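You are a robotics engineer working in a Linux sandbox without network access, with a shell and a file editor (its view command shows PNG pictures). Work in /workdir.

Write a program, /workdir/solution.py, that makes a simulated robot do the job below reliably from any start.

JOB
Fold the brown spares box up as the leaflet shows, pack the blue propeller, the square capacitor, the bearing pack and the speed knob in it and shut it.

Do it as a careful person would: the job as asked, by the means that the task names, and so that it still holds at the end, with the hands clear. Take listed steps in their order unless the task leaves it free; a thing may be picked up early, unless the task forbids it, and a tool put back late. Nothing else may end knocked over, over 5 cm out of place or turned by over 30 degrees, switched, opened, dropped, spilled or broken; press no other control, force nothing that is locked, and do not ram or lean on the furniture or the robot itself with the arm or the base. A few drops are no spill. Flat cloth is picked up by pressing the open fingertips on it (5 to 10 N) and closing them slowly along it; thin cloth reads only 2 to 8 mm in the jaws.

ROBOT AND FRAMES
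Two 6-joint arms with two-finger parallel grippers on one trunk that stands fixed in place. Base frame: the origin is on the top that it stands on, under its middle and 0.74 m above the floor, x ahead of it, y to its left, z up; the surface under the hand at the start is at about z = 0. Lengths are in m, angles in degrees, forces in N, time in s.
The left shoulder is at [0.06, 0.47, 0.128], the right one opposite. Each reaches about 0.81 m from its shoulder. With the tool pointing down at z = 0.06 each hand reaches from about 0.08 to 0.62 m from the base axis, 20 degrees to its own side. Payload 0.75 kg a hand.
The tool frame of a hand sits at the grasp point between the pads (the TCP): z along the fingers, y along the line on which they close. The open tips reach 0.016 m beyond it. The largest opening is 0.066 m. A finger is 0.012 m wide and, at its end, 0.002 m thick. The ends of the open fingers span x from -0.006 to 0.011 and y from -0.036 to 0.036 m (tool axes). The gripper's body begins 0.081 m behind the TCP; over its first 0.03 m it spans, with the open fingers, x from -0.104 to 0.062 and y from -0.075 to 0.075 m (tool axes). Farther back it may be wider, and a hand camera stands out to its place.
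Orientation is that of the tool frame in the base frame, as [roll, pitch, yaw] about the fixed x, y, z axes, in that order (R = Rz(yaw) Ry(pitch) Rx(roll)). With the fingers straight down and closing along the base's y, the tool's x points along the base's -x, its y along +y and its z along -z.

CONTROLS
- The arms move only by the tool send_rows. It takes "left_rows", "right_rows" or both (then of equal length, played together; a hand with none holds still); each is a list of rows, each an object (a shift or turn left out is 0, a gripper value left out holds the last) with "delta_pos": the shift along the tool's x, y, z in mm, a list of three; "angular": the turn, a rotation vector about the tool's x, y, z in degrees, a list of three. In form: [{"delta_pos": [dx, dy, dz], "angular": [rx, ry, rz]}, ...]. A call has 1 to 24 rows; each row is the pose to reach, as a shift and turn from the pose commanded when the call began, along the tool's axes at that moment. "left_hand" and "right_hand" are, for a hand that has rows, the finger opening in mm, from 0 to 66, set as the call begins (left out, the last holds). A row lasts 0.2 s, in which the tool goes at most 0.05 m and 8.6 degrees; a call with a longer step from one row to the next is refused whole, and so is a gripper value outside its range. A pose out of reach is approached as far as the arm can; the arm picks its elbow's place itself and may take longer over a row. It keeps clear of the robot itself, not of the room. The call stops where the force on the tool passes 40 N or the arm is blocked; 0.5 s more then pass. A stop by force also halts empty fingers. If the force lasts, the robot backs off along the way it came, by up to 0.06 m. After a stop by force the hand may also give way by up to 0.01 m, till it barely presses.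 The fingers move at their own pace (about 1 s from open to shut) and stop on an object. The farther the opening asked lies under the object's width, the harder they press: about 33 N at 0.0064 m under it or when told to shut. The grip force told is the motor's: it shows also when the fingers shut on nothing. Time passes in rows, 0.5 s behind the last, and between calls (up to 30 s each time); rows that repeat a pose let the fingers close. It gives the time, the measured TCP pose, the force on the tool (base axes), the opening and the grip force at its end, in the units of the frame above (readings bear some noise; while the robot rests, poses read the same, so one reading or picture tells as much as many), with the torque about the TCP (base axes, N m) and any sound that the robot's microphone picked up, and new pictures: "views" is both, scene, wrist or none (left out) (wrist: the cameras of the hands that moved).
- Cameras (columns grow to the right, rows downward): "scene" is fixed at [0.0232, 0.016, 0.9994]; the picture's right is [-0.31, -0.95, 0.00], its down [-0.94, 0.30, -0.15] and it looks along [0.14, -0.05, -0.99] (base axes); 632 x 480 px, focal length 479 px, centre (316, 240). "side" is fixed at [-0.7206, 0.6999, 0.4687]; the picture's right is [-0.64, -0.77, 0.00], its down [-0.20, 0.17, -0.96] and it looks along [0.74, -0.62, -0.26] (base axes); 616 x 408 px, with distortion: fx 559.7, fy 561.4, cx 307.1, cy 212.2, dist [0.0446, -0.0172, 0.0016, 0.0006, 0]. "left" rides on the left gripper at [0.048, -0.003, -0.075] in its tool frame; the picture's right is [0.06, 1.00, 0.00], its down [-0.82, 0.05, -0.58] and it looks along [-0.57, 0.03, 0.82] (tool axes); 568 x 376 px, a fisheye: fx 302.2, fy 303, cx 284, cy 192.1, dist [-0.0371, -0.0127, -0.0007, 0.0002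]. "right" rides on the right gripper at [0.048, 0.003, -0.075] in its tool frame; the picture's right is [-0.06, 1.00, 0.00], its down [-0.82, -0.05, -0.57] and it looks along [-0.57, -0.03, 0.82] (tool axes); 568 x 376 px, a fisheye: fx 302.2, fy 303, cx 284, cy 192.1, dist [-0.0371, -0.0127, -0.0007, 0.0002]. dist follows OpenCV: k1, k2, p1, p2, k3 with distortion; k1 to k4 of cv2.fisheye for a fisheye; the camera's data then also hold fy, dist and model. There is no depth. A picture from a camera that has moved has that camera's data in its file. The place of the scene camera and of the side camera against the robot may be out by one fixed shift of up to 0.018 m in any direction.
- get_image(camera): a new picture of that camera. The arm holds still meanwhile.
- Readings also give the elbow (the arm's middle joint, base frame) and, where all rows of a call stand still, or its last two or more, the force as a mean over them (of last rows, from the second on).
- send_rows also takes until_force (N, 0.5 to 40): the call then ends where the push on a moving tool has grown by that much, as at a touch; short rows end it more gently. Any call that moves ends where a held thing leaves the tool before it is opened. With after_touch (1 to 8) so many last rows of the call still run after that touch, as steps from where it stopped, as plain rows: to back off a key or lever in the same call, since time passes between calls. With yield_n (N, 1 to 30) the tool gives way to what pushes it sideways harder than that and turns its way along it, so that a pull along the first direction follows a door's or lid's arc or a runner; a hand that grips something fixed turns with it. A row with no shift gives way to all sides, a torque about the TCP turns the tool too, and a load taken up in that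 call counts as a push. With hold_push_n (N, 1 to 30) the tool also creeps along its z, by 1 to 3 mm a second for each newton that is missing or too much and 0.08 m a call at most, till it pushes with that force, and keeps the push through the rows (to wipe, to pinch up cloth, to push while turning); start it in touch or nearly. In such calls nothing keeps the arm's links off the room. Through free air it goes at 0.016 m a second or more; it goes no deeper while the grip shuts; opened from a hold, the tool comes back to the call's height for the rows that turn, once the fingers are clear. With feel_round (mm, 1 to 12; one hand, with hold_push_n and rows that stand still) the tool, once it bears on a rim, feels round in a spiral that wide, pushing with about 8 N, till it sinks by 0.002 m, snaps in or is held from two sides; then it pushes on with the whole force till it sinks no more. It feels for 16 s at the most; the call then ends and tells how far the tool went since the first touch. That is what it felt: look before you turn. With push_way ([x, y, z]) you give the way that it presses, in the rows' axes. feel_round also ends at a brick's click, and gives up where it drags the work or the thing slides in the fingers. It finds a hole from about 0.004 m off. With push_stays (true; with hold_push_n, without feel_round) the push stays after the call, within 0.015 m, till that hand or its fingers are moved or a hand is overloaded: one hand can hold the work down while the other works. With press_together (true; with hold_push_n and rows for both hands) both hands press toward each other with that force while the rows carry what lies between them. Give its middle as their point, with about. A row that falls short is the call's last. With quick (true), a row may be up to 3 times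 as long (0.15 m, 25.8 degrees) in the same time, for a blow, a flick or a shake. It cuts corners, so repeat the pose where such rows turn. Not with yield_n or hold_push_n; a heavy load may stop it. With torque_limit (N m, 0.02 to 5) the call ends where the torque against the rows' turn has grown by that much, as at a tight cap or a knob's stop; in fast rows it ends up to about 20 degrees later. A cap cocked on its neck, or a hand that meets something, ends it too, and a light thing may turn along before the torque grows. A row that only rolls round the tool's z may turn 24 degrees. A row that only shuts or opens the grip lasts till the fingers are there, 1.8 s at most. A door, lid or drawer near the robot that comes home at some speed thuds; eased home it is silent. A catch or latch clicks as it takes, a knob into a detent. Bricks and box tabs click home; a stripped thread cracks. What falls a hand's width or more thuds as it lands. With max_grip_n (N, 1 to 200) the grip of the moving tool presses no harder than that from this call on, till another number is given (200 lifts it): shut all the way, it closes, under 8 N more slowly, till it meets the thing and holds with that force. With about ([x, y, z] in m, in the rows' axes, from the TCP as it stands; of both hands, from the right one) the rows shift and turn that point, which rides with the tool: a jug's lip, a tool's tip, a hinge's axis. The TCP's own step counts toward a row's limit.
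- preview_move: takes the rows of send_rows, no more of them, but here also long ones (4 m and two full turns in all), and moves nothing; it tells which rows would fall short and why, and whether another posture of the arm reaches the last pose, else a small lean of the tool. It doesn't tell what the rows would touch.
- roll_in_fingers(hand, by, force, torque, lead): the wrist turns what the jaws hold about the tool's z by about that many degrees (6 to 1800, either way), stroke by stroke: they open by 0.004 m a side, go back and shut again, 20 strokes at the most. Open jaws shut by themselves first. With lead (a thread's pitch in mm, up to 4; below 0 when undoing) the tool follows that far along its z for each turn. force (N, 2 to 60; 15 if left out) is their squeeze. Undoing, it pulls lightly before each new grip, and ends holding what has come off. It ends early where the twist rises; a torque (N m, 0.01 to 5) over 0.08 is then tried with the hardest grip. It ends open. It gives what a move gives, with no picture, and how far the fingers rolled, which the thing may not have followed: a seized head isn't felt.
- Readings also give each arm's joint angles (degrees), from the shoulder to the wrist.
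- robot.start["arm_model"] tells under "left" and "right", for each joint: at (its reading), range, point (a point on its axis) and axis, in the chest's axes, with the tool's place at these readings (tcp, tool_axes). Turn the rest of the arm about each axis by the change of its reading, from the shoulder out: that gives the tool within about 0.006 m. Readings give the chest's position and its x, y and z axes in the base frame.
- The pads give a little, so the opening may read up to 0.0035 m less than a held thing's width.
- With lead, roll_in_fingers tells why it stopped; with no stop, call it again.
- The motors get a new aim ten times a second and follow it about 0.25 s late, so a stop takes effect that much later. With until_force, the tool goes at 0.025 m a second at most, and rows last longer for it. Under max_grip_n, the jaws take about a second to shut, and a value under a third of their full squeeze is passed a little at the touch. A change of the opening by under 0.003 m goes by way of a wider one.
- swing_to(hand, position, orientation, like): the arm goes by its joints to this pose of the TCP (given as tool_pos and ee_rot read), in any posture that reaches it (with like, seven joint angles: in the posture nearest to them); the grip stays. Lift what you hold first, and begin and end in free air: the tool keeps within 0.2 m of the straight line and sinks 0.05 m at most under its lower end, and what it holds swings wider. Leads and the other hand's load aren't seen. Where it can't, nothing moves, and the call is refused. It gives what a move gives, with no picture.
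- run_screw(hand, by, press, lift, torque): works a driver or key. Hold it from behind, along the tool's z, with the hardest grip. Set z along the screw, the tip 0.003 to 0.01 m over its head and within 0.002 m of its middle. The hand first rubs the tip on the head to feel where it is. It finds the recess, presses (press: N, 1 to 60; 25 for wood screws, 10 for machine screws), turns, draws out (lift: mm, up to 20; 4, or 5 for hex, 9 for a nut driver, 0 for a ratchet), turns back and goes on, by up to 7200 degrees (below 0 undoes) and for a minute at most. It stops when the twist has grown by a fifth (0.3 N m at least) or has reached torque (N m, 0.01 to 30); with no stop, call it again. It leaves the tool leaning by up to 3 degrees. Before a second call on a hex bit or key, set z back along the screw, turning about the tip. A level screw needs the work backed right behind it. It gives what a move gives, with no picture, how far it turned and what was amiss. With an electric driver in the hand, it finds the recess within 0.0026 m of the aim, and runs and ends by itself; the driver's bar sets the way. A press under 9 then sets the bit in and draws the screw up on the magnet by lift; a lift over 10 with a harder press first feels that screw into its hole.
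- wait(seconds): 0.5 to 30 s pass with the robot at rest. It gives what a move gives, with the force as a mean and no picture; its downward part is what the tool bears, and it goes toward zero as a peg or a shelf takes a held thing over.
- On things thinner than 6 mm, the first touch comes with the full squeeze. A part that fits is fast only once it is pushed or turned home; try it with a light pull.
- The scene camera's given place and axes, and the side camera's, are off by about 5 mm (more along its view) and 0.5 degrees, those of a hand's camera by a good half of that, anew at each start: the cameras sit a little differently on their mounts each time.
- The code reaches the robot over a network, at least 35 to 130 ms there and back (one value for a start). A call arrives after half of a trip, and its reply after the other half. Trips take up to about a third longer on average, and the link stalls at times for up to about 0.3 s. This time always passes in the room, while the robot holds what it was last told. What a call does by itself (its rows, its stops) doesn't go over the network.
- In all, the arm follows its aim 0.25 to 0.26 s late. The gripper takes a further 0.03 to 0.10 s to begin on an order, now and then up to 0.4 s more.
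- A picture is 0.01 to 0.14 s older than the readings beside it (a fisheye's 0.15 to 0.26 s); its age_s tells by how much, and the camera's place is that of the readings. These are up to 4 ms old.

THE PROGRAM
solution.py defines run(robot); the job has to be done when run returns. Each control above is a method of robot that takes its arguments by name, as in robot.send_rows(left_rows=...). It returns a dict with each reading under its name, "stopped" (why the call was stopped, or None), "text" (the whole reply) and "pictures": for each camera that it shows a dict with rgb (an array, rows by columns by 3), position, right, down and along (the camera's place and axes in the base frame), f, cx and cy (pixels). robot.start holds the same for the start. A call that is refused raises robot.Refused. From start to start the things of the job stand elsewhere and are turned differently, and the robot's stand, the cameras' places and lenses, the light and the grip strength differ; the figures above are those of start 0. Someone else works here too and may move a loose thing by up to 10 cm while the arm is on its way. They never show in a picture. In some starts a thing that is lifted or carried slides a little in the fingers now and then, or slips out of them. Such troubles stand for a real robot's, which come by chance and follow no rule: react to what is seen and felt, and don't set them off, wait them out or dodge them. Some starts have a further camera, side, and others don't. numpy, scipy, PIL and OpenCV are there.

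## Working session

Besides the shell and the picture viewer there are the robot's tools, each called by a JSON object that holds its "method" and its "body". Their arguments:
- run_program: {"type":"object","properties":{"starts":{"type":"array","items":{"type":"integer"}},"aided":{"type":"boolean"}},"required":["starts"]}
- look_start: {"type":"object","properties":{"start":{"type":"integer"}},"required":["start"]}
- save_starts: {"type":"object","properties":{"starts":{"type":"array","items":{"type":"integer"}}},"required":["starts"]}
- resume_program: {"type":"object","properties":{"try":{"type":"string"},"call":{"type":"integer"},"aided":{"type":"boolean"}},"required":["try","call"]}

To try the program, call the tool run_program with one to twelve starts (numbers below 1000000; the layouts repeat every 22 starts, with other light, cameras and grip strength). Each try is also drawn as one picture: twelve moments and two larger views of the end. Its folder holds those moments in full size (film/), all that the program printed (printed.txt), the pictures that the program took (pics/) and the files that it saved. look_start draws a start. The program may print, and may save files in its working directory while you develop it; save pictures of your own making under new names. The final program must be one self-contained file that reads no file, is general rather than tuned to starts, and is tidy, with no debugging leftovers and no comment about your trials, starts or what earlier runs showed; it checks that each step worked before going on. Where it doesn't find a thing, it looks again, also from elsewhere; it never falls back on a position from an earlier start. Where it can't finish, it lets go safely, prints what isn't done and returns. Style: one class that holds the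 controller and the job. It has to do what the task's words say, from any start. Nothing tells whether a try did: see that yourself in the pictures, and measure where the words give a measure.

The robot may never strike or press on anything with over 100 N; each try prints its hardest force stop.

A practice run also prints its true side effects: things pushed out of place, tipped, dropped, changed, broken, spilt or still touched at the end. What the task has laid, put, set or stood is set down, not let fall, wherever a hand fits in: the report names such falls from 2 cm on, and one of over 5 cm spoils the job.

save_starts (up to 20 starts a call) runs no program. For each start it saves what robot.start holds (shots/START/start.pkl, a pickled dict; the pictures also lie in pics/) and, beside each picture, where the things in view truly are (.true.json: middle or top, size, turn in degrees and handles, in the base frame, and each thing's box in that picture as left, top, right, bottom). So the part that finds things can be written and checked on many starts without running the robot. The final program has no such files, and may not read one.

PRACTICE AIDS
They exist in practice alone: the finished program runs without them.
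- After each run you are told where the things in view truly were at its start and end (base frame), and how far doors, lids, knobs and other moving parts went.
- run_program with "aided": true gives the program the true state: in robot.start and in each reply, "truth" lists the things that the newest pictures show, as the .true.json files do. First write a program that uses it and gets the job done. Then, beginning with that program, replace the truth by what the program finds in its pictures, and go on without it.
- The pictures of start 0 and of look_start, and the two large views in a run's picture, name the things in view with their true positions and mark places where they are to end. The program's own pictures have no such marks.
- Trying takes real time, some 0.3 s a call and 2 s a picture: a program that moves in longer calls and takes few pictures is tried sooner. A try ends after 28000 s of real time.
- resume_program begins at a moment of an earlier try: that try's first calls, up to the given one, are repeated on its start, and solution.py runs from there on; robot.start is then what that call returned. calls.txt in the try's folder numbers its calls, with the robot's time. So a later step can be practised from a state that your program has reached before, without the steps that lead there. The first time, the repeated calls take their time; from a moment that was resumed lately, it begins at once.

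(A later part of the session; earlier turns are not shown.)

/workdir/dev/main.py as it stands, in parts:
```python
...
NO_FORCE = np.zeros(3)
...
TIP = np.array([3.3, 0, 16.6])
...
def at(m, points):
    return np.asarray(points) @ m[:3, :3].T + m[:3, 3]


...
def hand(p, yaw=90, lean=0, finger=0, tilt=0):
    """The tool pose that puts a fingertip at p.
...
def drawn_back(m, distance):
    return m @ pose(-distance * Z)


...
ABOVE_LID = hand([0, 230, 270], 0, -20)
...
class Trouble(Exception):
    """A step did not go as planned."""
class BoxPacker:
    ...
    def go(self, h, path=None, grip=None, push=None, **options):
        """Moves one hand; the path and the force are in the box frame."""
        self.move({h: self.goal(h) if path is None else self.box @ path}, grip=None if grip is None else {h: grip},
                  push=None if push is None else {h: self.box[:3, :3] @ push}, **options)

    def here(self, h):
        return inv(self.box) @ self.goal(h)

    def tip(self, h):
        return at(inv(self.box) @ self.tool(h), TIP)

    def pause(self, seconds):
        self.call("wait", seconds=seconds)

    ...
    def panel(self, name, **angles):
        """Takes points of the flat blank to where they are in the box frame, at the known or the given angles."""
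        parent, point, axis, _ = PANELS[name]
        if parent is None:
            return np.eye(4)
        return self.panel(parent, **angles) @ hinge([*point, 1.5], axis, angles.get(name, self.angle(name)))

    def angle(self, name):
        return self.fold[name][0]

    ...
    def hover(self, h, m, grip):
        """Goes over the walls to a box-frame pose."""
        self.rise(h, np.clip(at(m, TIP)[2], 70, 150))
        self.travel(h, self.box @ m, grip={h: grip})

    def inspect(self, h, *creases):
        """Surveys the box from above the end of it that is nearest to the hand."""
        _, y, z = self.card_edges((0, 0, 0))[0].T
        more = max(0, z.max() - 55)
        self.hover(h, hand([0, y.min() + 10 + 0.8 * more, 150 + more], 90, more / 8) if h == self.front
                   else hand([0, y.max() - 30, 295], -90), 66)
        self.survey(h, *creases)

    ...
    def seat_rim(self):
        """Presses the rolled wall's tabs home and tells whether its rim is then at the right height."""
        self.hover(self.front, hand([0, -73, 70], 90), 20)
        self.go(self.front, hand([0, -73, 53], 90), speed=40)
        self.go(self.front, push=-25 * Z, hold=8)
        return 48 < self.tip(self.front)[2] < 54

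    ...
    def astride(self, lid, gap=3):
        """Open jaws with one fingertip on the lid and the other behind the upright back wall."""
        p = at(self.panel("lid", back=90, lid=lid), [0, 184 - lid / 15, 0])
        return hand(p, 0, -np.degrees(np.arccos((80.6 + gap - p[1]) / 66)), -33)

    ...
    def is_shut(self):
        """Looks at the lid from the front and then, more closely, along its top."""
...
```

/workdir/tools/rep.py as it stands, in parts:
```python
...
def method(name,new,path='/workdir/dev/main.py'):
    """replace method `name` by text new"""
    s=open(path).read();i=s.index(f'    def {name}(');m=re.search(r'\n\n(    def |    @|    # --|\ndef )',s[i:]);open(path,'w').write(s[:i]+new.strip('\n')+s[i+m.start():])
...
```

```bash
cd /workdir && sed -n 900,1310p dev/main.py
```

```text
        self.expect_card(h, "the front wall", 3)
        self.go(h, push=-10 * Z)

    # ------------------------------------------------------------------ the walls

    def pinch_side(self, d, number):
        """Gets a flat side off the bench by its front ear, pinched from edge to edge with one tip in the slit."""
        h = self.front

        def ear(x, y, z):
            return hand([d * x, y, z], 90 + 5 * d)

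        self.hover(h, ear(114, -144, 70), 44)
        self.go(h, ear(114, -144, 30))
        self.survey(h)
        y, z = -133 + (0, -1.5, 1.5)[number % 3], self.feel_bench(h, ear(114, -144, 0))
        self.go(h, [ear(114, -144, z + 1.8), ear(109, -142, z + 1.8), ear(109, -137, z + 1.5), ear(109.5, y, z + 1)],
                speed=15, push=-d * X)
        self.go(h, ear(109.5, y, z), push=-2 * Z)
        self.go(h, grip=0, hold=4)
        if self.opening(h) < 25:
            raise Trouble("the ear is not between the fingers")
        crease, m = ([d * 86.5, 0, 1.5], -d * Y), ear(109.5, y, z + 0.3)
        self.go(h, arc(*crease, 0, 55, m) + arc(*crease, 55, 28, m), push=NO_FORCE, carrying=True)
        self.release(h, 42, 40)

    def fold_side(self, d, number):
        h, side = self.front, ("side", d)

        def behind(angle, radius=38):
            return hand(at(hinge([d * 86.5, 0, 1.5], -d * Y, angle), [d * (86.5 + radius), -45, 0]), 90, 25, -24 * d)

        self.inspect(h, (side, self.angle(side), 0, 96))
        self.press(self.back, 15 * d, 55, 20)
        if self.angle(side) < 14:
            self.pinch_side(d, number)
        self.hover(h, pose([0, -40, 55]) @ behind(8, 52), 52)
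        self.go(h, [pose(55 * Z) @ behind(8, 52), behind(8, 52)], speed=70)
        self.go(h, [behind(10, 44), behind(30, 40), behind(50), behind(70)], speed=50, push=rot(-d * Y, 70) @ Z * 2)
        self.go(h, [behind(a) for a in (90, 110, 125, 135, 146)], speed=50, push=rot(-d * Y, 135) @ Z * 4, hold=2)
        self.pause(SETTING_TIME)
        self.go(h, [behind(120), behind(100), behind(80, 40), behind(60, 46)], speed=50, push=NO_FORCE)
        self.inspect(h, (side, 83, 0, 96))
        return self.angle(side) > 72

    def fold_ear(self, h, d, e):
        def ear(angle, radius=43):
            return hinge([d * 87.5, e * 75.7, 0], d * e * Z, angle) @ hand([d * 87, e * (75.7 + radius), 33], -90 * d * e)

        self.hover(h, pose(40 * Z) @ ear(28, 30), 66)
        self.go(h, ear(28, 30), speed=60)
        self.go(h, ear(28), speed=20, grip=0, hold=4)
        self.expect_card(h, "the ear")
        self.go(h, [ear(a) for a in np.linspace(28, 159, 22)])
        self.pause(SETTING_TIME)
        self.go(h, [ear(a) for a in np.linspace(159, 96, 11)])
        self.expect_card(h, "the ear")
        self.release(h, 20)
        self.inspect(h, (("ear", d, e), 92, 0, 40))
        return self.angle(("ear", d, e)) > 60

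    def fold_sides(self):
        for d in (FAR, NEAR):
            self.persist(lambda number: self.fold_side(d, number), "a side does not stand up", 8)

    def fold_front_ears(self):
        def fold(_):
            self.inspect(self.front)
            self.press(self.back, 0, 68, 20)
            return self.fold_ear(self.front, d, FRONT)

        for d in (FAR, NEAR):
            self.persist(fold, "a front ear does not stay in")

    def under_front(self, angle, x=40):
        return hand(at(self.panel("front", front=angle), [x, -168, 0]), 0, 40)

    def scoop_front(self, number):
        """The back hand tips the box up by a side, so that the front hand gets under the flat front wall."""
        wall = hand([88, 0, 34], -90, -25)
        lift = arc([-88, 0, 0], -Y, 0, 13 + number, wall)
        self.hover(self.front, hand([68, -215, 70], 0, 45), 0)
        self.hover(self.back, pose(40 * Z) @ wall, 40)
        self.go(self.back, wall, speed=60)
        self.go(self.back, grip=0, hold=4)
        self.expect_card(self.back, "the side")
        self.go(self.back, lift, speed=40)
        self.go(self.front, [hand([68, -215, 7], 0, 45), hand([68, -166, 7], 0, 45)], speed=60)
        self.go(self.back, [*lift[::-1], wall], speed=40)
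        self.go(self.back, push=-16 * Z)
        self.go(self.front, [self.under_front(a, 68) for a in (15, 30, 45, 60)], speed=50)
        self.pause(5)
        self.go(self.front, [self.under_front(30, 68), hand([68, -205, 40], 0, 40)], speed=80)
        self.release(self.back)
        self.inspect(self.front, ("front", 25, 0, 60))

    def raise_front(self, number):
        h = self.front
        self.inspect(h, ("front", self.angle("front"), 0, 80))
        if self.angle("front") < 14:
            self.scoop_front(number)
        self.press(self.back, 0, 55, 20)
        self.hover(h, hand([40, -200, 100], 0, 40), 0)
        self.go(h, [hand([40, -195, 8], 0, 40), *map(self.under_front, (6, 20, 40, 60, 75, 90))], speed=70)
        self.pause(6)
        self.go(h, [self.under_front(70), self.under_front(40), hand([40, -190, 50], 0, 40)], speed=80)
        self.inspect(h, ("front", 45, 0, 80))
        return self.angle("front") > 37

    def crease_rim(self, number):
        """Bends the rim beforehand, in slightly open jaws, so that rolling it will not force the front wall in."""
        def forked(front, roll, opening=10):
            return hand(at(self.panel("front", front=front), [0, -121, 3]), 0, 90 - front - roll, opening / 2)

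        h = self.front
        if number:
            self.inspect(h, ("front", 45, 0, 80), ("rim", 0, 0, 70))
            self.press(self.back, 0, 55, 20)
        start = self.angle("front"), self.angle("rim")
        self.hover(h, drawn_back(forked(*start, 0), 80), 36)
        self.go(h, forked(*start, 0), speed=60)
        self.go(h, forked(*start), grip=10, hold=3)
        self.go(h, [forked(*angles) for angles in np.linspace(start, [22, 97], 10)])
        self.pause(SETTING_TIME)
        self.go(h, forked(26, 54))
        self.release(h, 30, 70)
        self.inspect(h, ("front", 28, 0, 80), ("rim", 48, 0, 70))
        return self.angle("rim") > 25

    def roll_inner_wall(self):
        """One finger backs the front wall, while the other rolls the inner wall over the ears and draws it in."""
        h = self.front
        self.hover(h, hand([0, -205, 85], 0, 30, -24), 48)
        self.go(h, [hand([0, y, z], 0, lean, -24) for y, z, lean in
                    ((-205, 26, 30), (-180, 22, 32), (-160, 30, 38), (-106, 27, 48), (-83, 42, 48))], speed=55)
        for y, z, lean, roll in ((-83, 42, 35, 65), (-83, 38, 18, 90), (-86, 33, 5, 112)):
            self.go(h, hand([0, y, z], 0, lean, -24), spin=25, push=rot(X, -roll) @ Y * 5)
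        for roll in (122, 133, 144, 154):
            spot = at(self.panel("inner", front=90, rim=95, inner=roll - 95), [0, -170, 0])
            width = spot[1] + 82
            self.go(h, grip=width, hold=1)
            self.go(h, hand(spot, 0, -3, width / 2), speed=40, push=-6 * np.sin(np.radians(roll)) * Z)
        self.go(h, hand([0, -69, 14], 0, -3), speed=30)
        self.go(h, hand([0, -75, 11], 0, -2), speed=30, grip=0, hold=4, push=NO_FORCE)
        self.pause(4)
        self.expect_card(h, "the rolled front wall", 3)

    def seat_rim(self):
        """Presses the rolled wall's tabs home and tells whether its rim is then at the right height."""
        self.hover(self.front, hand([0, -73, 70], 90), 20)
        self.go(self.front, hand([0, -73, 53], 90), speed=40)
        self.go(self.front, push=-25 * Z, hold=8)
        return 48 < self.tip(self.front)[2] < 54

    def lock_front_wall(self, number):
        """Rolls the wall, strokes it downward until its tabs click, and presses them home."""
        h, self.clicked = self.front, False
        if number:
            self.inspect(h, ("front", 50, 10, 90), ("rim", 50, 0, 90))
            self.press(self.back, 0, 55, 20)
        if self.angle("front") < 80:
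            self.roll_inner_wall()
            for width in itertools.takewhile(lambda _: not self.clicked, (7.5, 6.5, 5.5)):
                self.go(h, grip=12, hold=3)
                self.go(h, hand([0, -75.8, 30], 0), speed=30)
                self.go(h, grip=width, hold=3)
                self.go(h, hand([0, -75.8, 22], 0), speed=10, push=-16 * Z)
                self.go(h, hand([0, -75.8, 28], 0), push=NO_FORCE)
            self.go(h, grip=30, hold=3)
        seated = self.seat_rim()
        for name in ("rim", "inner", ("side", FAR), ("side", NEAR)):
            self.fold[name][0] = 89.5
        self.inspect(h, ("front", 90, 40, 90))
        return seated and self.angle("front") > 80

    def finish_front_wall(self):
        self.persist(self.crease_rim, "the inner wall does not bend")
        self.persist(self.lock_front_wall, "the inner wall does not lock")

    def fold_back_ears(self):
        def fold(_):
            self.inspect(self.front)
            self.clasp(-55 * d)
            folded = self.fold_ear(self.back, d, BACK)
            self.release(self.front)
            return folded

        self.hover(self.back, hand([0, 200, 100], 0), 66)
        for d in (FAR, NEAR):
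            self.persist(fold, "a back ear does not stay in")

    # ------------------------------------------------------------------ the lid

    def inspect_lid(self, *creases):
        self.inspect(self.back, ("back", self.angle("back"), 0, 70), ("lid", self.angle("lid"), 0, 70), *creases)
        return self.angle("back"), self.angle("lid")

    def shift_box(self, place):
        """Takes hold of the front wall and slides the box to a place."""
        self.inspect(self.front)
        self.clasp(0)
        self.go(self.front, push=NO_FORCE)
        m, self.place = self.here(self.front), place.copy()
        self.go(self.front, m, speed=40, spin=10)
        self.go(self.front, push=-10 * Z)
        self.survey(self.front)

    def raise_back(self, number):
        """The front hand tips the box forward; the back hand takes the flap and pulls the back wall up, taut."""
        def tipped(angle):
            return hinge([0, -80.7, 0], X, angle)

        def flap(tip, back, lag=0):
            return tipped(tip) @ self.panel("lid", back=back, lid=0) @ hand([0, 296, 1.5], 0, -90 - lag)

        def floor(tip, z):
            return tipped(tip) @ hand([0, 25, z], 0, 25 - tip)

        f, h = self.front, self.back
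        slope = np.clip(np.dot(self.inspect_lid(), [1, 0.8]), 0, 34)
        tip = 34 - slope
        self.shift_box(LID_PLACES[NEAR])
        self.travel(h, self.box @ hand([0, 300, 200], 0, -10))
        self.go(h, drawn_back(flap(tip, slope - 2), 45))
        self.go(f, [tipped(a) @ self.here(f) for a in np.linspace(0, tip, 7)], spin=20)
        self.go(h, flap(tip, slope - 2), speed=60)
        self.go(h, grip=0, hold=5)
        self.expect_card(h, "the flap")
        self.release(f)
        self.go(f, floor(tip, 60), grip=0)
        self.go(f, floor(tip, 5), speed=60)
        stages = np.linspace([tip, slope], [0, 44], 7)
        self.move({f: [self.box @ floor(t, 3) for t, _ in stages], h: [self.box @ flap(*stage) for stage in stages]},
                  speed=25, push={f: -4 * Z, h: self.box[:3, :3] @ [0, 3, 3]})
        self.go(f, push=-18 * Z)
        for back in (62, 81, 100):
            self.go(h, [flap(0, back - 9, 8), flap(0, back, 10)], push=rot(X, back + 15) @ Y * 6)
        self.pause(SETTING_TIME)
        self.go(h, [flap(0, back) for back in (90, 80, 70, 60, 53)], push=NO_FORCE)
        self.release(h, 50, 50)
        self.rise(f)
        self.fold["back"][0], self.fold["lid"][0] = 44, 8
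        return self.inspect_lid()[0] > 30

    def steady(self, place):
        """Has the front hand hold the box down at a place where the back hand has room for its work."""
        if not self.push[self.front].any():
            self.inspect(self.front)
        if (abs(self.place - place) > [8, 12, 2.5]).any():
            self.shift_box(place)
            self.release(self.front)
        if not self.push[self.front].any():
            self.press(self.front, 0, 25, 18)

    def turn_wing(self, d, number):
        """Grips a wing's outer corner from beyond the lid and rolls it in."""
        h, wing, corner = self.back, ("wing", d), np.array([d * 112, 247, 1.5])
        self.steady(LID_PLACES[d])
        self.inspect_lid((wing, self.angle(wing), 0, 100))
        lid, crease = self.panel("lid"), ([d * 81.7, 0, 1.5], -d * Y)
        m = hinge(corner, Z, -22 * d) @ hand(corner, 90 - 90 * d, -90)
        first = self.panel(wing) @ m
        self.go(h, [ABOVE_LID, pose(70 * lid[:3, 2]) @ drawn_back(first, 60), drawn_back(first, 50)], grip=50)
        self.go(h, first, speed=70)
        self.go(h, grip=0, hold=5)
        self.expect_card(h, "the wing")
        self.go(h, lid @ arc(*crease, self.angle(wing), 159 + number, m))
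        self.pause(SETTING_TIME)
        self.go(h, lid @ arc(*crease, 159 + number, 94, m))
        self.release(h, 30, 70)
        self.go(h, ABOVE_LID)
        self.inspect_lid((wing, 92, 0, 100))
        return self.angle(wing) > 86

    def fold_wings(self):
        for d in (FAR, NEAR):
            self.persist(lambda number: self.turn_wing(d, number), "a wing does not stay in")

    def fold_flap(self, number):
        """Turns the flap in.  It is left short of square, so that it will spring against the front wall."""
        self.steady(LID_PLACES[NEAR])
        h, back, m = self.back, self.inspect_lid(("flap", self.angle("flap"), 0, 90))[0], hand([0, 299, 1.5], 0, -90)

        def behind(back, flap, lean, opening):
            return hand(at(self.panel("flap", back=back, flap=flap), [0, 302, 0]), 0, lean, opening / 2)

        self.go(h, [ABOVE_LID, self.panel("flap") @ drawn_back(m, 60)], grip=60)
        self.go(h, self.panel("flap") @ m, speed=70)
        self.go(h, grip=0, hold=5)
        self.expect_card(h, "the flap")
        self.go(h, [self.panel("flap", back=b, flap=f) @ m for b, f in np.linspace([back, self.angle("flap")], [22, 88], 12)])
        self.go(h, behind(24, 100, 10, 14), grip=14)
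        self.go(h, behind(28, 110, -5, 50), grip=50, hold=2)
        self.go(h, [behind(30, f, -5, 50) for f in (120, 130, 138 + 4 * number)], speed=40)
        self.pause(SETTING_TIME)
        self.go(h, [behind(32, f, -5, 50) for f in (110, 80, 60)], speed=40)
        self.release(h, 50, 50)
        self.stand_by(h)
        self.inspect(self.front, ("back", 30, 0, 70), ("flap", 76, 0, 100))
        return self.angle("flap") > 62

    def pack(self, name):
        h, spare = self.front, SPARES[name]
        self.inspect(h)
        self.locate(name)
        grasp = self.best_grasp(name, upright=True)
        if grasp is None:
            self.park(name, self.work_room([self.place]))
            return False
        held, (x, y, yaw) = self.pick(name, grasp), spare["goal"]
        m = min((pose(3 * Z) @ lying(x, y, yaw + turn) @ held for turn in range(0, 360, spare["period"])),
                key=lambda m: abs(turn_of(inv(m) @ hand(Z, spare["hand"]))[2]))
        outside = -97 - spare["radius"] - y
        way = [pose([-0.3 * x, back, up]) @ m for back, up in ((outside, 24), (outside, 59), (-0.3 * y, 59))]
        self.carry(name, self.box @ [*way, m])
        self.rise(h, 110)
        self.locate(name)
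        outline = at(inv(self.box) @ lying(*self.spares[name]), np.insert(spare["outline"], 2, 0, 1))
        return (abs(outline) < [82, 70, 1]).all()

    def pack_spares(self):
        for name in SPARES:
            self.persist(lambda _: self.pack(name), f"the {name} is not in the box", 8)

    def astride(self, lid, gap=3):
        """Open jaws with one fingertip on the lid and the other behind the upright back wall."""
        p = at(self.panel("lid", back=90, lid=lid), [0, 184 - lid / 15, 0])
        return hand(p, 0, -np.degrees(np.arccos((80.6 + gap - p[1]) / 66)), -33)

    def shut_lid(self, number):
        """The back hand swings the lid over while the front hand first holds the box and then tucks the flap in."""
        def behind(back, lid, radius, lean, opening=0):
            return hand(at(self.panel("lid", back=back, lid=lid), [0, 127.1 + radius, 0]), 0, lean, -opening / 2)

        def before(y, z, lean=55):
            return hand([0, y, z], 90, lean)

        f, h, back = self.front, self.back, min(self.angle("back"), 30)
        self.inspect(f)
        if not number:
            self.seat_rim()
        self.hover(f, before(-75, 80, 50), 30)
        self.go(f, before(-73, 55, 50), speed=40)
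        self.hover(h, ABOVE_LID, 0)
        self.go(f, push=-15 * Z)
        self.go(h, [behind(back, -10, 175, -24), behind(back, -10, 135, -40)])
        self.go(h, [behind(60, 10, 125, -40), behind(88, 15, 125, -33), behind(90, 35, 100, -36)], speed=100)
        self.go(h, behind(90, 40, 45, -38, 66), speed=50, grip=66)
        self.go(h, [self.astride(44, 10), self.astride(55), self.astride(60)], speed=35)
        self.go(f, push=NO_FORCE)
        self.go(f, [before(-85, 60), before(-95, 85)])
        self.go(h, self.astride(69), speed=20, push=-2 * Z)
        self.go(f, before(-63, 82), speed=30)
        self.move({f: self.box @ before(-69, 58), h: self.box @ self.astride(82, 1)}, speed=20)
        self.go(f, [before(-75, 60), before(-100, 80)])
        self.go(h, self.astride(90, 1), speed=20, push=-4 * Z)
        if self.tip(h)[2] > at(self.here(h), TIP)[2] + 8:
            raise Trouble("the lid does not go down")
        self.go(f, [before(-55, 75, 30), before(-55, 50, 30)], speed=30)
        self.pause(12)
        self.hover(h, ABOVE_LID, 66)
        self.go(f, [before(-60, 75, 30), before(-130, 110, 30)], speed=60)
        self.pause(8)
        return self.is_shut()

    def is_shut(self):
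        """Looks at the lid from the front and then, more closely, along its top."""
        self.fold["flap"][0] = 86
        self.inspect(self.front, ("back", 88, 40, 90), ("lid", 92, 30, 90))
        if self.angle("back") + self.angle("lid") > 160:
            self.hover(self.back, hand([0, 140, 60], -90, -25), 66)
            self.survey(self.back, ("lid", 92, 70, 90))
        return self.angle("back") + self.angle("lid") > 177

    # ------------------------------------------------------------------ the job

    def steps(self):
        return [("find the flat box", self.get_bearings),
                ("make room for it", self.clear_bench),
                ("slide it between the arms", self.position_blank),
                ("fold the sides up", self.fold_sides),
                ("fold the front ears in", self.fold_front_ears),
                ("fold the front wall up", lambda: self.persist(self.raise_front, "the front wall does not come up")),
                ("roll the inner wall in", self.finish_front_wall),
                ("fold the back ears in", self.fold_back_ears),
                ("fold the back wall up", lambda: self.persist(self.raise_back, "the back wall does not come up")),
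                ("fold the wings in", self.fold_wings),
                ("fold the flap in", lambda: self.persist(self.fold_flap, "the flap does not stay in")),
                ("pack the spares", self.pack_spares),
                ("shut the lid", lambda: self.persist(self.shut_lid, "the lid does not stay shut"))]

    def run(self):
        steps = self.steps()
        for i, (_, step) in enumerate(steps):
            try:
                step()
            except (Trouble, self.robot.Refused) as trouble:
                print(f"Stopped, because {trouble}. Not done: {'; '.join(what for what, _ in steps[i:])}.")
                break
        for h in HANDS:
            self.let_go(h)


def run(robot):
    BoxPacker(robot).run()
```

```bash
cd /workdir && cat dev/spy.py && cat tools/m tools/a tools/b tools/o tools/v && cat tools/rep.py && ls runs | tail -20
```

```text
import sys,pickle,traceback,time,os
sys.path.insert(0,'/workdir/dev')
from main import *
import dbg
np.set_printoptions(precision=1,suppress=True,linewidth=200)
class Spy(dbg.Dbg):
    def __init__(s,robot): s.r=robot;s.start=robot.start;s.Refused=robot.Refused;s.n=0;s.truth={};s.note(robot.start)
    def __getattr__(s,k):
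        def f(**a):
            s.n+=1;r=getattr(s.r,k)(**a);s.note(r)
            if k!='get_image':
                ex=[l[:150] for l in r['text'].split('\n') if not l.startswith(('left_','right_','time','chest','left joints','right joints','stops so far'))]
                if ex: print('   TEXT',s.n,[e[:90] for e in ex],where()[-50:],*([r['left_ft_force'],r['right_ft_force']] if r['stopped'] else []))
            return r
        return f
def where(): return '/'.join(f'{f.name}:{f.lineno}' for f in traceback.extract_stack() if f.filename.endswith('main.py') and f.name not in('go','move','play','call','run','<lambda>','persist'))
Trouble.__init__=lambda s,m:Exception.__init__(s,m[:60]+' ['+'/'.join(where().split('/')[-3:])+']')
class T(BoxPacker):
    def tplace(s):
        B=s.mirror@s.robot.tbox();y=B[:3,1];return np.array([B[0,3],B[1,3],np.degrees(np.arctan2(-y[0],y[1]))])
    def tang(s):
        t=s.robot.truth;o={}
        for k,v in t.items():
            if 'now' in v and s.robot.n-v['n']<2:
                if k[0] in 'LR' and k!='LID': k='fn'[int((k[0]=='R')!=(s.mirror[1,1]>0))]+k[1:]
                o[k]=v['now']
        return o
    def state(s):
        if 'box' not in s.robot.truth: return ''
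        A=s.tang();old=s.__dict__.setdefault('shown',{});ch={k:v for k,v in A.items() if abs(v-old.get(k,0))>2.5};old.update(ch)
        return f"err {s.place-s.tplace()} "+(f"tilt{s.robot.truth['box']['tilt']} " if s.robot.truth['box']['tilt'] else '')+' '.join(f'{k}={v:.0f}' for k,v in ch.items())
    def log(s,tag,h=None):
        h=h or s.front;s.picture(h);s.picture('scene')
        print(s.robot.n,tag,'tip',s.tip(h),'d',s.tip(h)-at(s.here(h),TIP),'w %.1f'%s.opening(h),'F%.0f'%np.linalg.norm(s.reply[h+'_ft_force']),s.state())
    def expect_card(s,h,what,*a):
        print(s.robot.n,'card?',what,'w %.1f'%s.opening(h));super().expect_card(h,what,*a)
    def anchor(s,h):
        a=s.tool(h)[:3,3];t=s.reply['time'];super().anchor(h);d=s.tool(h)[:3,3]-a
        if np.linalg.norm(d)>3 or s.reply['time']-t>2.5 or s.reply['time']==t: print(s.robot.n,'anchor',h,d,'%.1fs'%(s.reply['time']-t),where()[-60:])
    def feel_bench(s,*a):
        z=super().feel_bench(*a);print(s.robot.n,'bench z %.1f'%z);return z
    def pause(s,t):
        super().pause(t);s.log('paused',s.last)
    def go(s,h,*a,**k):
        s.last=h;super().go(h,*a,**k)
        if any(w in where().split('/')[-1] for w in WATCH): s.log(where().split('/')[-1],h)
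    def picture(s,name):
        v=super().picture(name)
        PICS.append(dict({k:x for k,x in v.items() if k not in('light','warm','green','dark','card','rgb')},jpg=cv2.imencode('.png',v['rgb'])[1],n=s.robot.n,truth=dict(s.robot.truth),cam=s.camera(v),place=s.place.copy(),fold={k:a.copy() for k,a in s.fold.items()},where=where()))
        return v
    def fit(s,*a): s.shares=super().fit(*a);return s.shares
    def calibrate(s,*a):
        try: super().calibrate(*a)
        finally: print(s.robot.n,'calib',s.place,s.state(),(s.shares*100).astype(int),'\n   ',*[s.offset[h] for h in HANDS],*[s.mount[h][:3] for h in HANDS])
    def survey(s,h,*c,**k):
        try: return super().survey(h,*c,**k)
        finally: print(s.robot.n,'survey',(s.shares*100).astype(int),*[f'{"".join(map(str,x[0]))}~{s.angle(x[0]):.0f}' for x in c],s.state())
    def terr(s,name):
        t=s.robot.truth.get(name)
        if not t or name not in s.spares: return s.spares.get(name)
        p=at(s.mirror,np.array(t['centre'])*1000);e=s.spares[name]-[p[0],p[1],t['yaw']*s.mirror[1,1]];P=SPARES[name]['period'];e[2]=(e[2]+P/2)%P-P/2;return e
    def spot(s,*a):
        f=super().spot(*a)
        for k,v in f.items(): s.__dict__.setdefault('sc',{}).setdefault(k,[]).append(int(100*v[0]))
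        return f
    def search(s,names):
        s.sc={}
        try: super().search(names)
        finally: print(s.robot.n,'search',*[f'{n.split()[1][:4]} {max(s.sc.get(n,[0]))}/{len(s.sc.get(n,[]))} {s.terr(n)}' for n in names])
    def locate(s,name):
        s.sc={}
        try: super().locate(name)
        finally: print(s.robot.n,'locate',name,s.spares[name],s.sc.get(name),'err',s.terr(name))
PICS=[];WATCH=[]
def make(first=0,last=99,load=None,extra=None,cls=T,watch=()):
    WATCH.extend(watch)
    def run(robot):
        sys.stdout=open('out.txt','w',buffering=1);spy=Spy(robot);t0=time.time()
        if load:
            s=cls.__new__(cls);s.__dict__.update(pickle.load(open(f'/workdir/runs/{load}/state{first-1}.pkl','rb')));s.robot=spy;spy.n=s.n;spy.truth=s.truth
        else: s=cls(spy)
        try:
            for i,(what,step) in list(enumerate(s.steps()))[first:last+1]:
                step();print(f'== {i} {what} @{spy.n} t={s.reply["time"]:.0f} real={time.time()-t0:.0f}');s.n=spy.n;s.truth=spy.truth
                pickle.dump({k:v for k,v in s.__dict__.items() if k!='robot' and (k!='album' or i<2)},open(f'state{i}.pkl','wb'))
            if extra: extra(s)
            if last>=12: [s.let_go(h) for h in HANDS];s.picture('scene');s.shown={};print('== END',s.state())
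        except Exception: print('FAIL @',spy.n,'\n'.join(l for l in traceback.format_exc().split('\n')[3:] if not l.startswith('    ')).replace('File "/workdir/dev/main.py", ','').replace('\n',';'))
        pickle.dump(dict(pics=PICS,**{k:getattr(s,k) for k in('offset','mount','grey','mirror','arm','front','back')}),open('pics.pkl','wb'))
    return run
def once(name):
    def f(s): print('result',getattr(s,name)(0))
    return f
#!/bin/bash
echo "import sys;sys.path.insert(0,'/workdir/dev')
from spy import *
run=make($1)" > /workdir/solution.py
#!/bin/bash
n=${1:-$(basename $(ls -d /workdir/runs/* | tail -1) | cut -d_ -f1)}
for r in /workdir/runs/${n}_*; do echo "#### $(basename $r) $(grep '^== [0-9]' $r/out.txt | sed 's/== \([0-9]*\) .*@\([0-9]*\) .*/\1@\2/' | tr '\n' ' ') $(grep '^== [0-9]' $r/out.txt | tail -1 | sed 's/.* t=/t=/')"; grep -E 'Trying|TEXT|FAIL|END' $r/out.txt | grep -v "TEXT [0-9]* \['heard: click[a-z, ]*'\]" | cut -c1-${W:-230} | head -${H:-12}; done; date +%T
#!/bin/bash
/workdir/tools/o $1 | grep -v anchor | sed -E 's/ [a-z_]+:([0-9]+) tip/ :\1 tip/; s/err \[[^]]*\]//; s/tip \[[^]]*\]//' | tr -s ' ' | cut -c1-130
#!/bin/bash
d=$(ls -d /workdir/runs/* | tail -1); n=$(basename $d | cut -d_ -f1)
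for r in /workdir/runs/${n}_*; do echo "== $(basename $r)"; tail -n ${1:-200} $r/out.txt; done; date +%T
#!/usr/bin/env python3
# tools/v [-r run] [-c x0,y0,x1,y1] [-s scale] [-n cols] patterns...  -> view/a.png
import sys,glob,cv2,numpy as np,argparse,os
p=argparse.ArgumentParser();p.add_argument('-r');p.add_argument('-c');p.add_argument('-s',type=float,default=1);p.add_argument('-n',type=int,default=2);p.add_argument('-l',type=int,default=99);p.add_argument('pat',nargs='+');a=p.parse_args()
r=sorted(glob.glob('/workdir/runs/'+(a.r or '*')))[-1]
fs=[f for q in a.pat for f in sorted(glob.glob(f'{r}/pics/*{q}*.png') if '/' not in q else glob.glob(f'{r}/{q}*.png'))][-a.l:]
ims=[]
for f in fs:
    im=cv2.imread(f)
    if a.c: x0,y0,x1,y1=map(int,a.c.split(','));im=im[y0:y1,x0:x1]
    im=cv2.resize(im,None,fx=a.s,fy=a.s,interpolation=cv2.INTER_CUBIC if a.s>1 else cv2.INTER_AREA);cv2.putText(im,os.path.basename(f)[:-4],(3,14),0,.5,(0,0,255),1);ims.append(im)
h,w=max(i.shape[0] for i in ims),max(i.shape[1] for i in ims);n=min(a.n,len(ims));o=np.zeros((h*-(-len(ims)//n),w*n,3),np.uint8)
for k,i in enumerate(ims): o[k//n*h:k//n*h+i.shape[0],k%n*w:k%n*w+i.shape[1]]=i
cv2.imwrite('/workdir/view/a.png',o);print(r,len(fs),o.shape)
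import re
def method(name,new,path='/workdir/dev/main.py'):
    """replace method `name` by text new"""
    s=open(path).read();i=s.index(f'    def {name}(');m=re.search(r'\n\n(    def |    @|    # --|\ndef )',s[i:]);open(path,'w').write(s[:i]+new.strip('\n')+s[i+m.start():])
def sub(a,b,path='/workdir/dev/main.py',n=1):
    s=open(path).read();assert s.count(a)==n,(s.count(a),a);open(path,'w').write(s.replace(a,b))
059_start7
060_start7
061_start7
062_start7
063_start7
064_start7
065_start7
066_start0
066_start1
066_start2
066_start3
066_start4
066_start6
067_start4
068_start4
069_start4
070_start4
071_start4
072_start1
073_start1
```

```bash
cd /workdir && tools/o 100 | cut -c1-200
```

```text
== 073_start1
1014 survey [96 98] err [-3.8 -1.   0.1] BW=27
1024 shut_lid:1242 tip [ -0.5 -71.4  55.7] d [-0.5  1.6  0.7] w 30.1 F4 err [-3.8 -0.8  0.1] IW=89 WT=90
1029 shut_lid:1244 tip [ -3.  -71.3  55.2] d [-3.   1.7  0.2] w 30.1 F16 err [-3.8 -0.8  0.1] 
1032 shut_lid:1245 tip [ -0.1 248.1  68.8] d [-0.1  0.1 -1.4] w 0.0 F3 err [-3.8 -0.7  0.1] nW=93
1035 shut_lid:1246 tip [  0.9  23.1 135.5] d [0.9 0.1 3.2] w 0.0 F4 err [-4.1  6.9  0.2] BW=91 LID=28
1038 shut_lid:1247 tip [ 0.5 76.  68. ] d [ 0.5 -1.4  3.4] w 65.5 F3 err [-4.   7.1  0.2] 
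1041 shut_lid:1248 tip [ 0.7 58.3 55.2] d [ 0.7 -0.5 -0.2] w 65.4 F7 err [-4.1  7.2  0.1] LID=53
1044 shut_lid:1249 tip [ -3.8 -73.9  52.4] d [-3.8 -0.9 -2.6] w 30.1 F1 err [-4.   8.7  0.1] 
1047 shut_lid:1250 tip [  1.7 -94.5  84.1] d [ 1.7  0.5 -0.9] w 30.1 F4 err [-4.1 10.5  0.1] LID=50
1050 shut_lid:1251 tip [ 1.4 55.4 51.7] d [ 1.4 -1.8  1.9] w 65.8 F5 err [-4.  10.6 -0. ] LID=60
1053 shut_lid:1252 tip [  0.3 -65.9  78.4] d [ 0.3 -2.9 -3.6] w 30.1 F6 err [-4.3 12.4 -0.1] FL=113
1057 shut_lid:1254 tip [   0.4 -102.9   77.1] d [ 0.5 -2.9 -2.9] w 30.1 F4 err [-5.  13.6  0. ] LID=66 FL=57
1060 shut_lid:1255 tip [ 2.1 48.8 46.7] d [ 2.1 -6.1 15.1] w 66.0 F20 err [-4.9 14.6 -0. ] 
FAIL @ 1060   File "/workdir/dev/spy.py", line 92, in f;  line 1257, in shut_lid;main.Trouble: the lid does not go down [shut_lid:1257];
07:32:23
```

```bash
cd /workdir && cp dev/main.py dev/main_v2.py && tools/py - <<'EOF'
from rep import *
method('shut_lid','''
    def shut_lid(self, number):
        """The back hand swings the lid over.  The front jaws, forked over the rim, hold the box and guide the flap in."""
        def behind(back, lid, radius, lean, opening=0):
            return hand(at(self.panel("lid", back=back, lid=lid), [0, 127.1 + radius, 0]), 0, lean, -opening / 2)

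        def before(y, z):
            return hand([0, y, z], 0, 30)

        f, h, back = self.front, self.back, min(self.angle("back"), 30)
        fork = hand([0, -74, 42.4], 0, 38)
        self.inspect(f)
        if not number:
            self.seat_rim()
        self.hover(f, drawn_back(fork, 45), 32)
        self.go(f, fork, speed=40)
        self.go(f, grip=16, hold=3)
        self.hover(h, ABOVE_LID, 0)
        self.go(f, push=-8 * Z)
        self.go(h, [behind(back, -10, 175, -24), behind(back, -10, 135, -40)])
        self.go(h, behind(60, 10, 125, -40), speed=100)
        self.go(h, behind(85, 15, 125, -33), speed=100)
        self.go(h, behind(88, 35, 100, -36), speed=100)
        self.go(h, behind(90, 40, 45, -38, 66), speed=50, grip=66)
        self.go(h, [self.astride(44, 10), self.astride(55)], speed=35)
        self.go(f)
        self.go(h, self.astride(62), speed=20, push=-2 * Z)
        self.go(h, self.astride(69), speed=20)
        self.go(h, self.astride(76, 2), speed=20)
        self.go(h, self.astride(84, 1), speed=20)
        self.go(f, push=NO_FORCE)
        self.go(f, drawn_back(fork, 45), speed=40)
        self.go(h, self.astride(90, 1), speed=20, push=-4 * Z)
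        if self.tip(h)[2] > at(self.here(h), TIP)[2] + 8:
            raise Trouble("the lid does not go down")
        self.go(f, [before(-55, 75), before(-55, 50)], speed=30)
        self.pause(12)
        self.hover(h, ABOVE_LID, 66)
        self.go(f, [before(-60, 75), before(-130, 110)], speed=60)
        self.pause(8)
        return self.is_shut()
''')
EOF
tools/m "12,11,load='066_start1',watch=('shut_lid',),extra=once('shut_lid')"; cat tools/dry2.py | head -60
```

```text
# kinematic dry run of dev/main.py on layouts: python3 tools/dry2.py first last layouts...
import sys,os,pickle,traceback;sys.path[:0]=['/workdir/tools','/workdir/dev']
from lay import things
from clear import cloud,POST
from scipy.spatial import cKDTree
from main import *
import main,spy
main.STIFFNESS*=1e4
class Fake:
    class Refused(Exception): pass
    def __init__(s,n):
        s.start=pickle.load(open(f'/workdir/shots/{n}/start.pkl','rb'));s.k=BoxPacker(s);s.r=dict(s.start);s.P=dict(s.k.sent);s.q=dict(s.k.aim);s.T=things(n);s.w=dict(left=66,right=66);s.seen={}
        l=s.T.get('leaflet') or dict(centre=[-.15,.1,0],yaw=90);s.L=inv(lying(l['centre'][0]*1000,l['centre'][1]*1000,l['yaw']))
    def put(s,h,M):
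        s.P[h]=M;s.q[h]=s.k.solve(h,M,s.q[h]);s.r=dict(s.r)
        s.r.update({h+'_tool_pos':M[:3,3]/1000,h+'_ee_rot':Rotation.from_matrix(M[:3,:3]).as_euler('xyz',degrees=True),h+'_joint angles':np.insert(s.q[h],2,0)})
    def swing_to(s,hand,position,orientation,like): s.put(hand,pose(np.array(position)*1000,Rotation.from_euler('xyz',orientation,degrees=True).as_matrix()));return s.r
    def send_rows(s,**k):
        P=dict(s.P);hs=[h for h in HANDS if h+'_rows' in k];n=len(k[hs[0]+'_rows']);G=[]
        for h in hs:
            if h+'_hand' in k: s.w[h]=k[h+'_hand'];s.r[h+'_width']=s.w[h]/1000 if s.w[h]>6 else W()
        for i in list(range(n))[::-3][::-1]:
            for h in hs: r=k[h+'_rows'][i];s.put(h,P[h]@twist(np.r_[r['delta_pos'],r['angular']]))
            (a,la,za),(b,lb,zb)=[cloud(s.k,h,s.q[h],s.w[h]) for h in HANDS];d=lambda p,r:cKDTree(p).query(r)[0].min()
            def leaf(p):
                p=at(s.L,p);return np.max([abs(p[:,0])-210,p[:,1]-96,((p[:,2])*151-(p[:,1]+96.5)*265)/305,p[:,2]-265],0).min()
            ab=np.vstack([a,b]);low=ab[ab[:,2]<135]
            G.append([min(d(a,b),d(a,lb)-35,d(b,la)-35,d(la,lb)-70),min(d(ab,POST),d(la,POST)-35,d(lb,POST)-35,*(np.hypot(low[:,0],low[:,1])-8))-15,min(za,zb),min(leaf(ab),leaf(np.vstack([la,lb]))-35),
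               min(min((s.q[h]-s.k.arm[h]['range'][:,0]).min(),(s.k.arm[h]['range'][:,1]-s.q[h]).min(),abs(s.q[h][4])-8) for h in hs)])
        G=np.min(G,0)
        if (G<[12,15,5,30,4]).any(): w=spy.where();s.seen[w]=np.minimum(s.seen.get(w,G),G)
        s.r['time']+=.2*n+.6;s.r['text']='click';return s.r
    def wait(s,seconds): s.r['time']+=seconds;return s.r
def W():
    w=spy.where()
    return .037 if 'pinch' in w or 'pick' in w else .0085 if 'clasp' in w.split('/')[-1] or 'roll' in w or 'lock' in w else .002
class Dry(BoxPacker):
    slid=0;npic=0
    def true(s,k):
        t=s.robot.T.get(k) or dict(centre=[.3,-.3*s.mirror[1,1]],yaw=0);M=s.mirror@lying(t['centre'][0]*1000,t['centre'][1]*1000,t['yaw']);return np.array([M[0,3],M[1,3],np.degrees(np.arctan2(-M[0,1],M[1,1]))])
    def posture(s,h,g,n):
        q=super().posture(h,g,n)
        if q is None and 'handy' not in spy.where(): print('   no posture',s.solve(h,g,n),at(inv(s.box)@g,TIP))
        return q
    def persist(s,a,f,t=4):
        for i in range(t):
            if a(i): return
    def picture(s,n): s.npic+=1;return dict(place=s.place)
    def find_blank(s):
        for h in HANDS: s.stand_by(h)
        s.slid|='slide' in spy.where();s.place=WORK_PLACE+DELTA if s.slid else s.true('brown spares box');return dict(place=s.place)
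    def fit(s,v,*a): print('views',len(v),end=' ');return np.ones(len(v))
    def survey(s,h,*c,**k):
        for x in c: s.fold[x[0]][0]=x[1]
        if s.angle('back')==44: s.fold['back'][0]=float(os.environ.get('B',44))
    def spot(s,v,names,*a):
        s.bare[5:-5,5:-5]=1;return {n:(2,s.spares.get(n,s.true(n)).copy()) for n in names}
DELTA=np.array(eval(os.environ.get('D','0,0,0')))
first,last=map(int,sys.argv[1:3])
for n in map(int,sys.argv[3:]) if sys.argv[3:] else range(22):
```

{"method": "resume_program", "body": {"try": "066_start1", "call": 1008, "aided": true}}

```text
start 1: the program ran to its end; ended at 1533 s after 55 calls; force stops 1, the hardest at 52 N; side effects: spares box front is still touched; spares box roll is still touched; spares box inner is still touched; spares box lid is still touched; spares box flap is still touched; picture: runs/074_start1/film.png
truly, at the start (base frame, m): brown spares box middle [0.144, -0.188, 0.002], turned 152.0 degrees; blue propeller middle [0.243, 0.143, 0.01], turned -119.0 degrees; brown spares box inside top [0.143, -0.189, 0.003], turned 152.0 degrees; square capacitor middle [0.121, 0.18, 0.009], turned 133.0 degrees; bearing pack middle [0.348, 0.28, 0.009], turned -12.0 degrees; speed knob middle [0.238, 0.242, 0.009], turned 93.0 degrees; leaflet middle [0.502, -0.131, 0.133], turned -76.0 degrees; brown spares box left front ear middle [0.291, -0.146, 0.002], turned to -0.0 degrees (shut 90.0, open 0.0); brown spares box inner wall middle [0.218, -0.048, 0.002], turned to 0.0 degrees (shut 90.0, open 0.0); brown spares box wall top middle [0.205, -0.072, 0.002], turned to -0.0 degrees (shut 90.0, open 0.0); brown spares box front wall middle [0.192, -0.096, 0.002], turned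 to -0.0 degrees (shut 90.0, open 0.0); brown spares box left side middle [0.242, -0.239, 0.002], turned to 0.0 degrees (shut 90.0, open 0.0); desk calendar middle [0.61, 0.21, 0.065], turned -98.0 degrees; marker pen middle [0.53, 0.35, 0.009], turned -78.0 degrees; brown spares box right front ear middle [0.095, -0.043, 0.002], turned to -0.0 degrees (shut 90.0, open 0.0); brown spares box left back ear middle [0.194, -0.33, 0.002], turned to 0.0 degrees (shut 90.0, open 0.0)
truly, at the end (base frame, m): brown spares box middle [0.193, 0.031, 0.002], turned 179.0 degrees; blue propeller middle [0.165, 0.03, 0.013], turned -3.0 degrees; brown spares box inside top [0.193, 0.029, 0.003], turned 179.0 degrees; square capacitor middle [0.246, 0.053, 0.012], turned 179.0 degrees; bearing pack middle [0.245, 0.003, 0.012], turned 177.0 degrees; speed knob middle [0.2, 0.076, 0.012], turned 66.0 degrees; brown spares box wall top middle [0.194, 0.107, 0.05], turned to 90.4 degrees (shut 90.0, open 0.0); brown spares box front wall middle [0.194, 0.11, 0.026], turned to 89.4 degrees (shut 90.0, open 0.0); brown spares box inner wall middle [0.194, 0.103, 0.026], turned to 88.8 degrees (shut 90.0, open 0.0); brown spares box back wall middle [0.192, -0.048, 0.026], turned to 91.1 degrees (shut 90.0, open 0.0); brown spares box lid middle [0.193, 0.017, 0.087], turned to 58.5 degrees (shut 90.0, open 0.0); brown spares box lid flap middle [0.194, 0.094, 0.11], turned to 75.8 degrees (shut 90.0, open 0.0); brown spares box left back ear middle [0.253, -0.038, 0.026], turned to 106.1 degrees (shut 90.0, open 0.0); brown spares box right back ear middle [0.131, -0.036, 0.026], turned to 106.1 degrees (shut 90.0, open 0.0); brown spares box left lid wing middle [0.274, 0.027,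 0.073], turned to 92.0 degrees (shut 90.0, open 0.0); brown spares box right lid wing middle [0.112, 0.03, 0.073], turned to 92.7 degrees (shut 90.0, open 0.0)
truly, parts that move: brown spares box left front ear turns from 90 (shut) to 0 (open) degrees: -0 at the start, -0 to -0 on the way, -0 at the end; brown spares box inner wall turns from 90 (shut) to 0 (open) degrees: 0 at the start, 0 to 94.7 on the way, 88.8 at the end; brown spares box wall top turns from 90 (shut) to 0 (open) degrees: -0 at the start, -0 to 90.4 on the way, 90.4 at the end; brown spares box front wall turns from 90 (shut) to 0 (open) degrees: -0 at the start, -0 to 89.5 on the way, 89.4 at the end; brown spares box left side turns from 90 (shut) to 0 (open) degrees: 0 at the start, 0 to 89.3 on the way, 89.3 at the end; brown spares box right front ear turns from 90 (shut) to 0 (open) degrees: -0 at the start, -0 to -0 on the way, -0 at the end; brown spares box left back ear turns from 90 (shut) to 0 (open) degrees: 0 at the start, 0 to 113.1 on the way, 106.1 at the end; brown spares box right side turns from 90 (shut) to 0 (open) degrees: 89 at the start, 89 to 89.3 on the way, 89.3 at the end
```

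```bash
cd /workdir && tools/o 100 | cut -c1-200
```

```text
== 074_start1
1014 survey [96 98] err [-3.9 -1.   0.1] BW=27
1024 shut_lid:1243 tip [  0.2 -71.8  41.3] d [ 0.2  2.2 -1.1] w 32.1 F4 err [-3.9 -0.9  0.1] IW=89 WT=90
1027 shut_lid:1244 tip [  0.2 -72.2  40.7] d [ 0.2  1.8 -1.7] w 16.2 F3 err [-4.  -3.3  0.1] 
1032 shut_lid:1246 tip [ -1.3 -71.5  39.4] d [-1.3  2.5 -3. ] w 16.9 F5 err [-4.  -4.1  0.2] 
1035 shut_lid:1247 tip [  0.9 248.9  69.8] d [ 0.9  0.8 -0.5] w 0.0 F4 err [-4.  -4.1  0.3] nW=93
1038 shut_lid:1248 tip [ -0.5 147.9 158.8] d [-0.5  0.7 -1.2] w 0.0 F5 err [-3.8  0.6  0.6] BW=63 LID=4
1041 shut_lid:1249 tip [  1.1  62.3 169.9] d [ 1.1 -0.8 -2.8] w 0.0 F5 err [-4.   0.5  0.7] BW=90 LID=7
1044 shut_lid:1250 tip [  0.6  27.1 135.4] d [ 0.6 -0.5  1.3] w 0.0 F3 err [-3.7  0.3  0.4] LID=30
1047 shut_lid:1251 tip [ 0.7 75.7 69.1] d [ 0.7 -1.6  4.4] w 66.0 F5 err [-2.7  0.6 -0.3] LID=34
1050 shut_lid:1252 tip [ 1.2 60.1 59.3] d [1.2 0.2 1.1] w 65.8 F7 err [-2.7  0.9 -0.3] LID=51
1053 shut_lid:1253 tip [ -2.1 -75.   36.7] d [-2.1 -1.  -5.7] w 16.9 F5 err [-2.7  0.9 -0.3] 
1056 shut_lid:1254 tip [ 1.4 58.1 55.9] d [ 1.4 -0.3  1.6] w 66.0 F6 err [-2.7  0.7 -0.3] LID=57
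1059 shut_lid:1255 tip [ 1.7 58.7 55.6] d [1.7 1.4 5.7] w 65.7 F18 err [-2.9  0.7 -0.2] 
1062 shut_lid:1256 tip [ 1.9 57.3 56.1] d [ 1.9  1.4 12. ] w 65.0 F34 err [-3.1  1.2 -0.1] fBE=113 nBE=112
   TEXT 1063 ['stopped in row 2 (right hand): the force on the tool passed its limit at 52 N (the reading'] shut_lid:1257 [-0.9, 2.3, 0.5] [-1.0, -1.6, 1.8]
FAIL @ 1063   File "/workdir/dev/spy.py", line 92, in f;  line 1257, in shut_lid;  File "/workdir/dev/spy.py", line 45, in go;  line 372, in go;  line 340, in move;  line 362, in play;main.Trouble: st
07:35:08
```

```bash
cd /workdir && ls runs/074_start1/pics | tail -12; ls runs/074_start1/film; tools/v -n 2 film/end 2>/dev/null || true
```

```text
1119_right.json
1119_right.png
1120_scene.json
1120_scene.png
1122_right.json
1122_right.png
1123_scene.json
1123_scene.png
1125_right.json
1125_right.png
1126_scene.json
1126_scene.png
00_1489s.png
01_1493s.png
02_1509s.png
03_1514s.png
04_1517s.png
05_1521s.png
06_1522s.png
07_1527s.png
08_1528s.png
09_1529s.png
10_1531s.png
11_1533s.png
```

View /workdir/runs/074_start1/film.png

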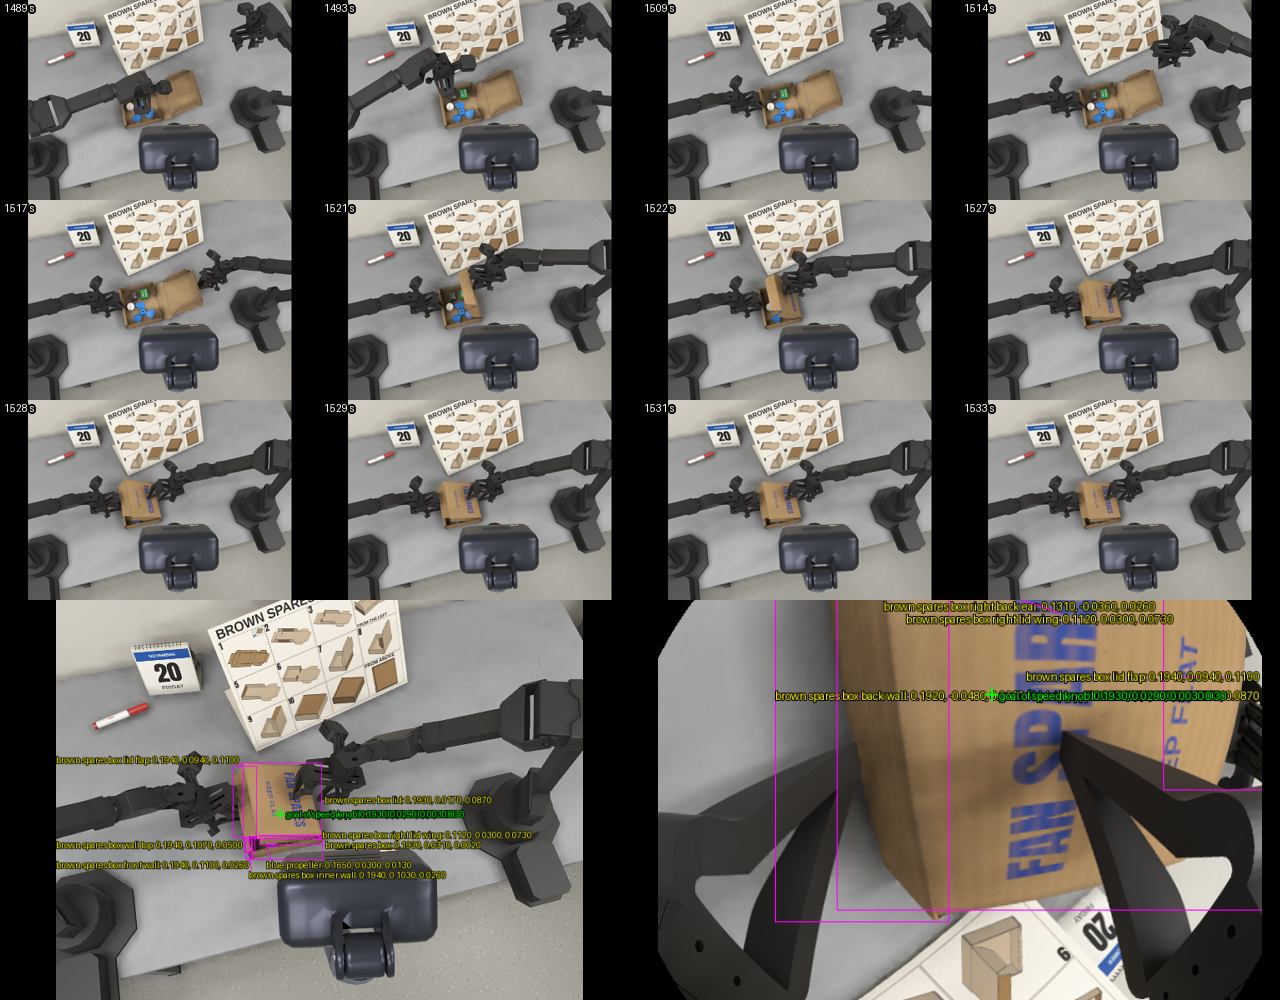

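```bash
cd /workdir && ls runs/074_start1/pics | grep left.png | tail -2; tools/v -n 2 -l 1 -s 4 -c 200,150,380,290 scene && cp view/a.png view/b.png && tools/v -l 1 left
```

```text
1095_left.png
1116_left.png
/workdir/runs/074_start1 1 (560, 720, 3)
/workdir/runs/074_start1 1 (376, 568, 3)
```

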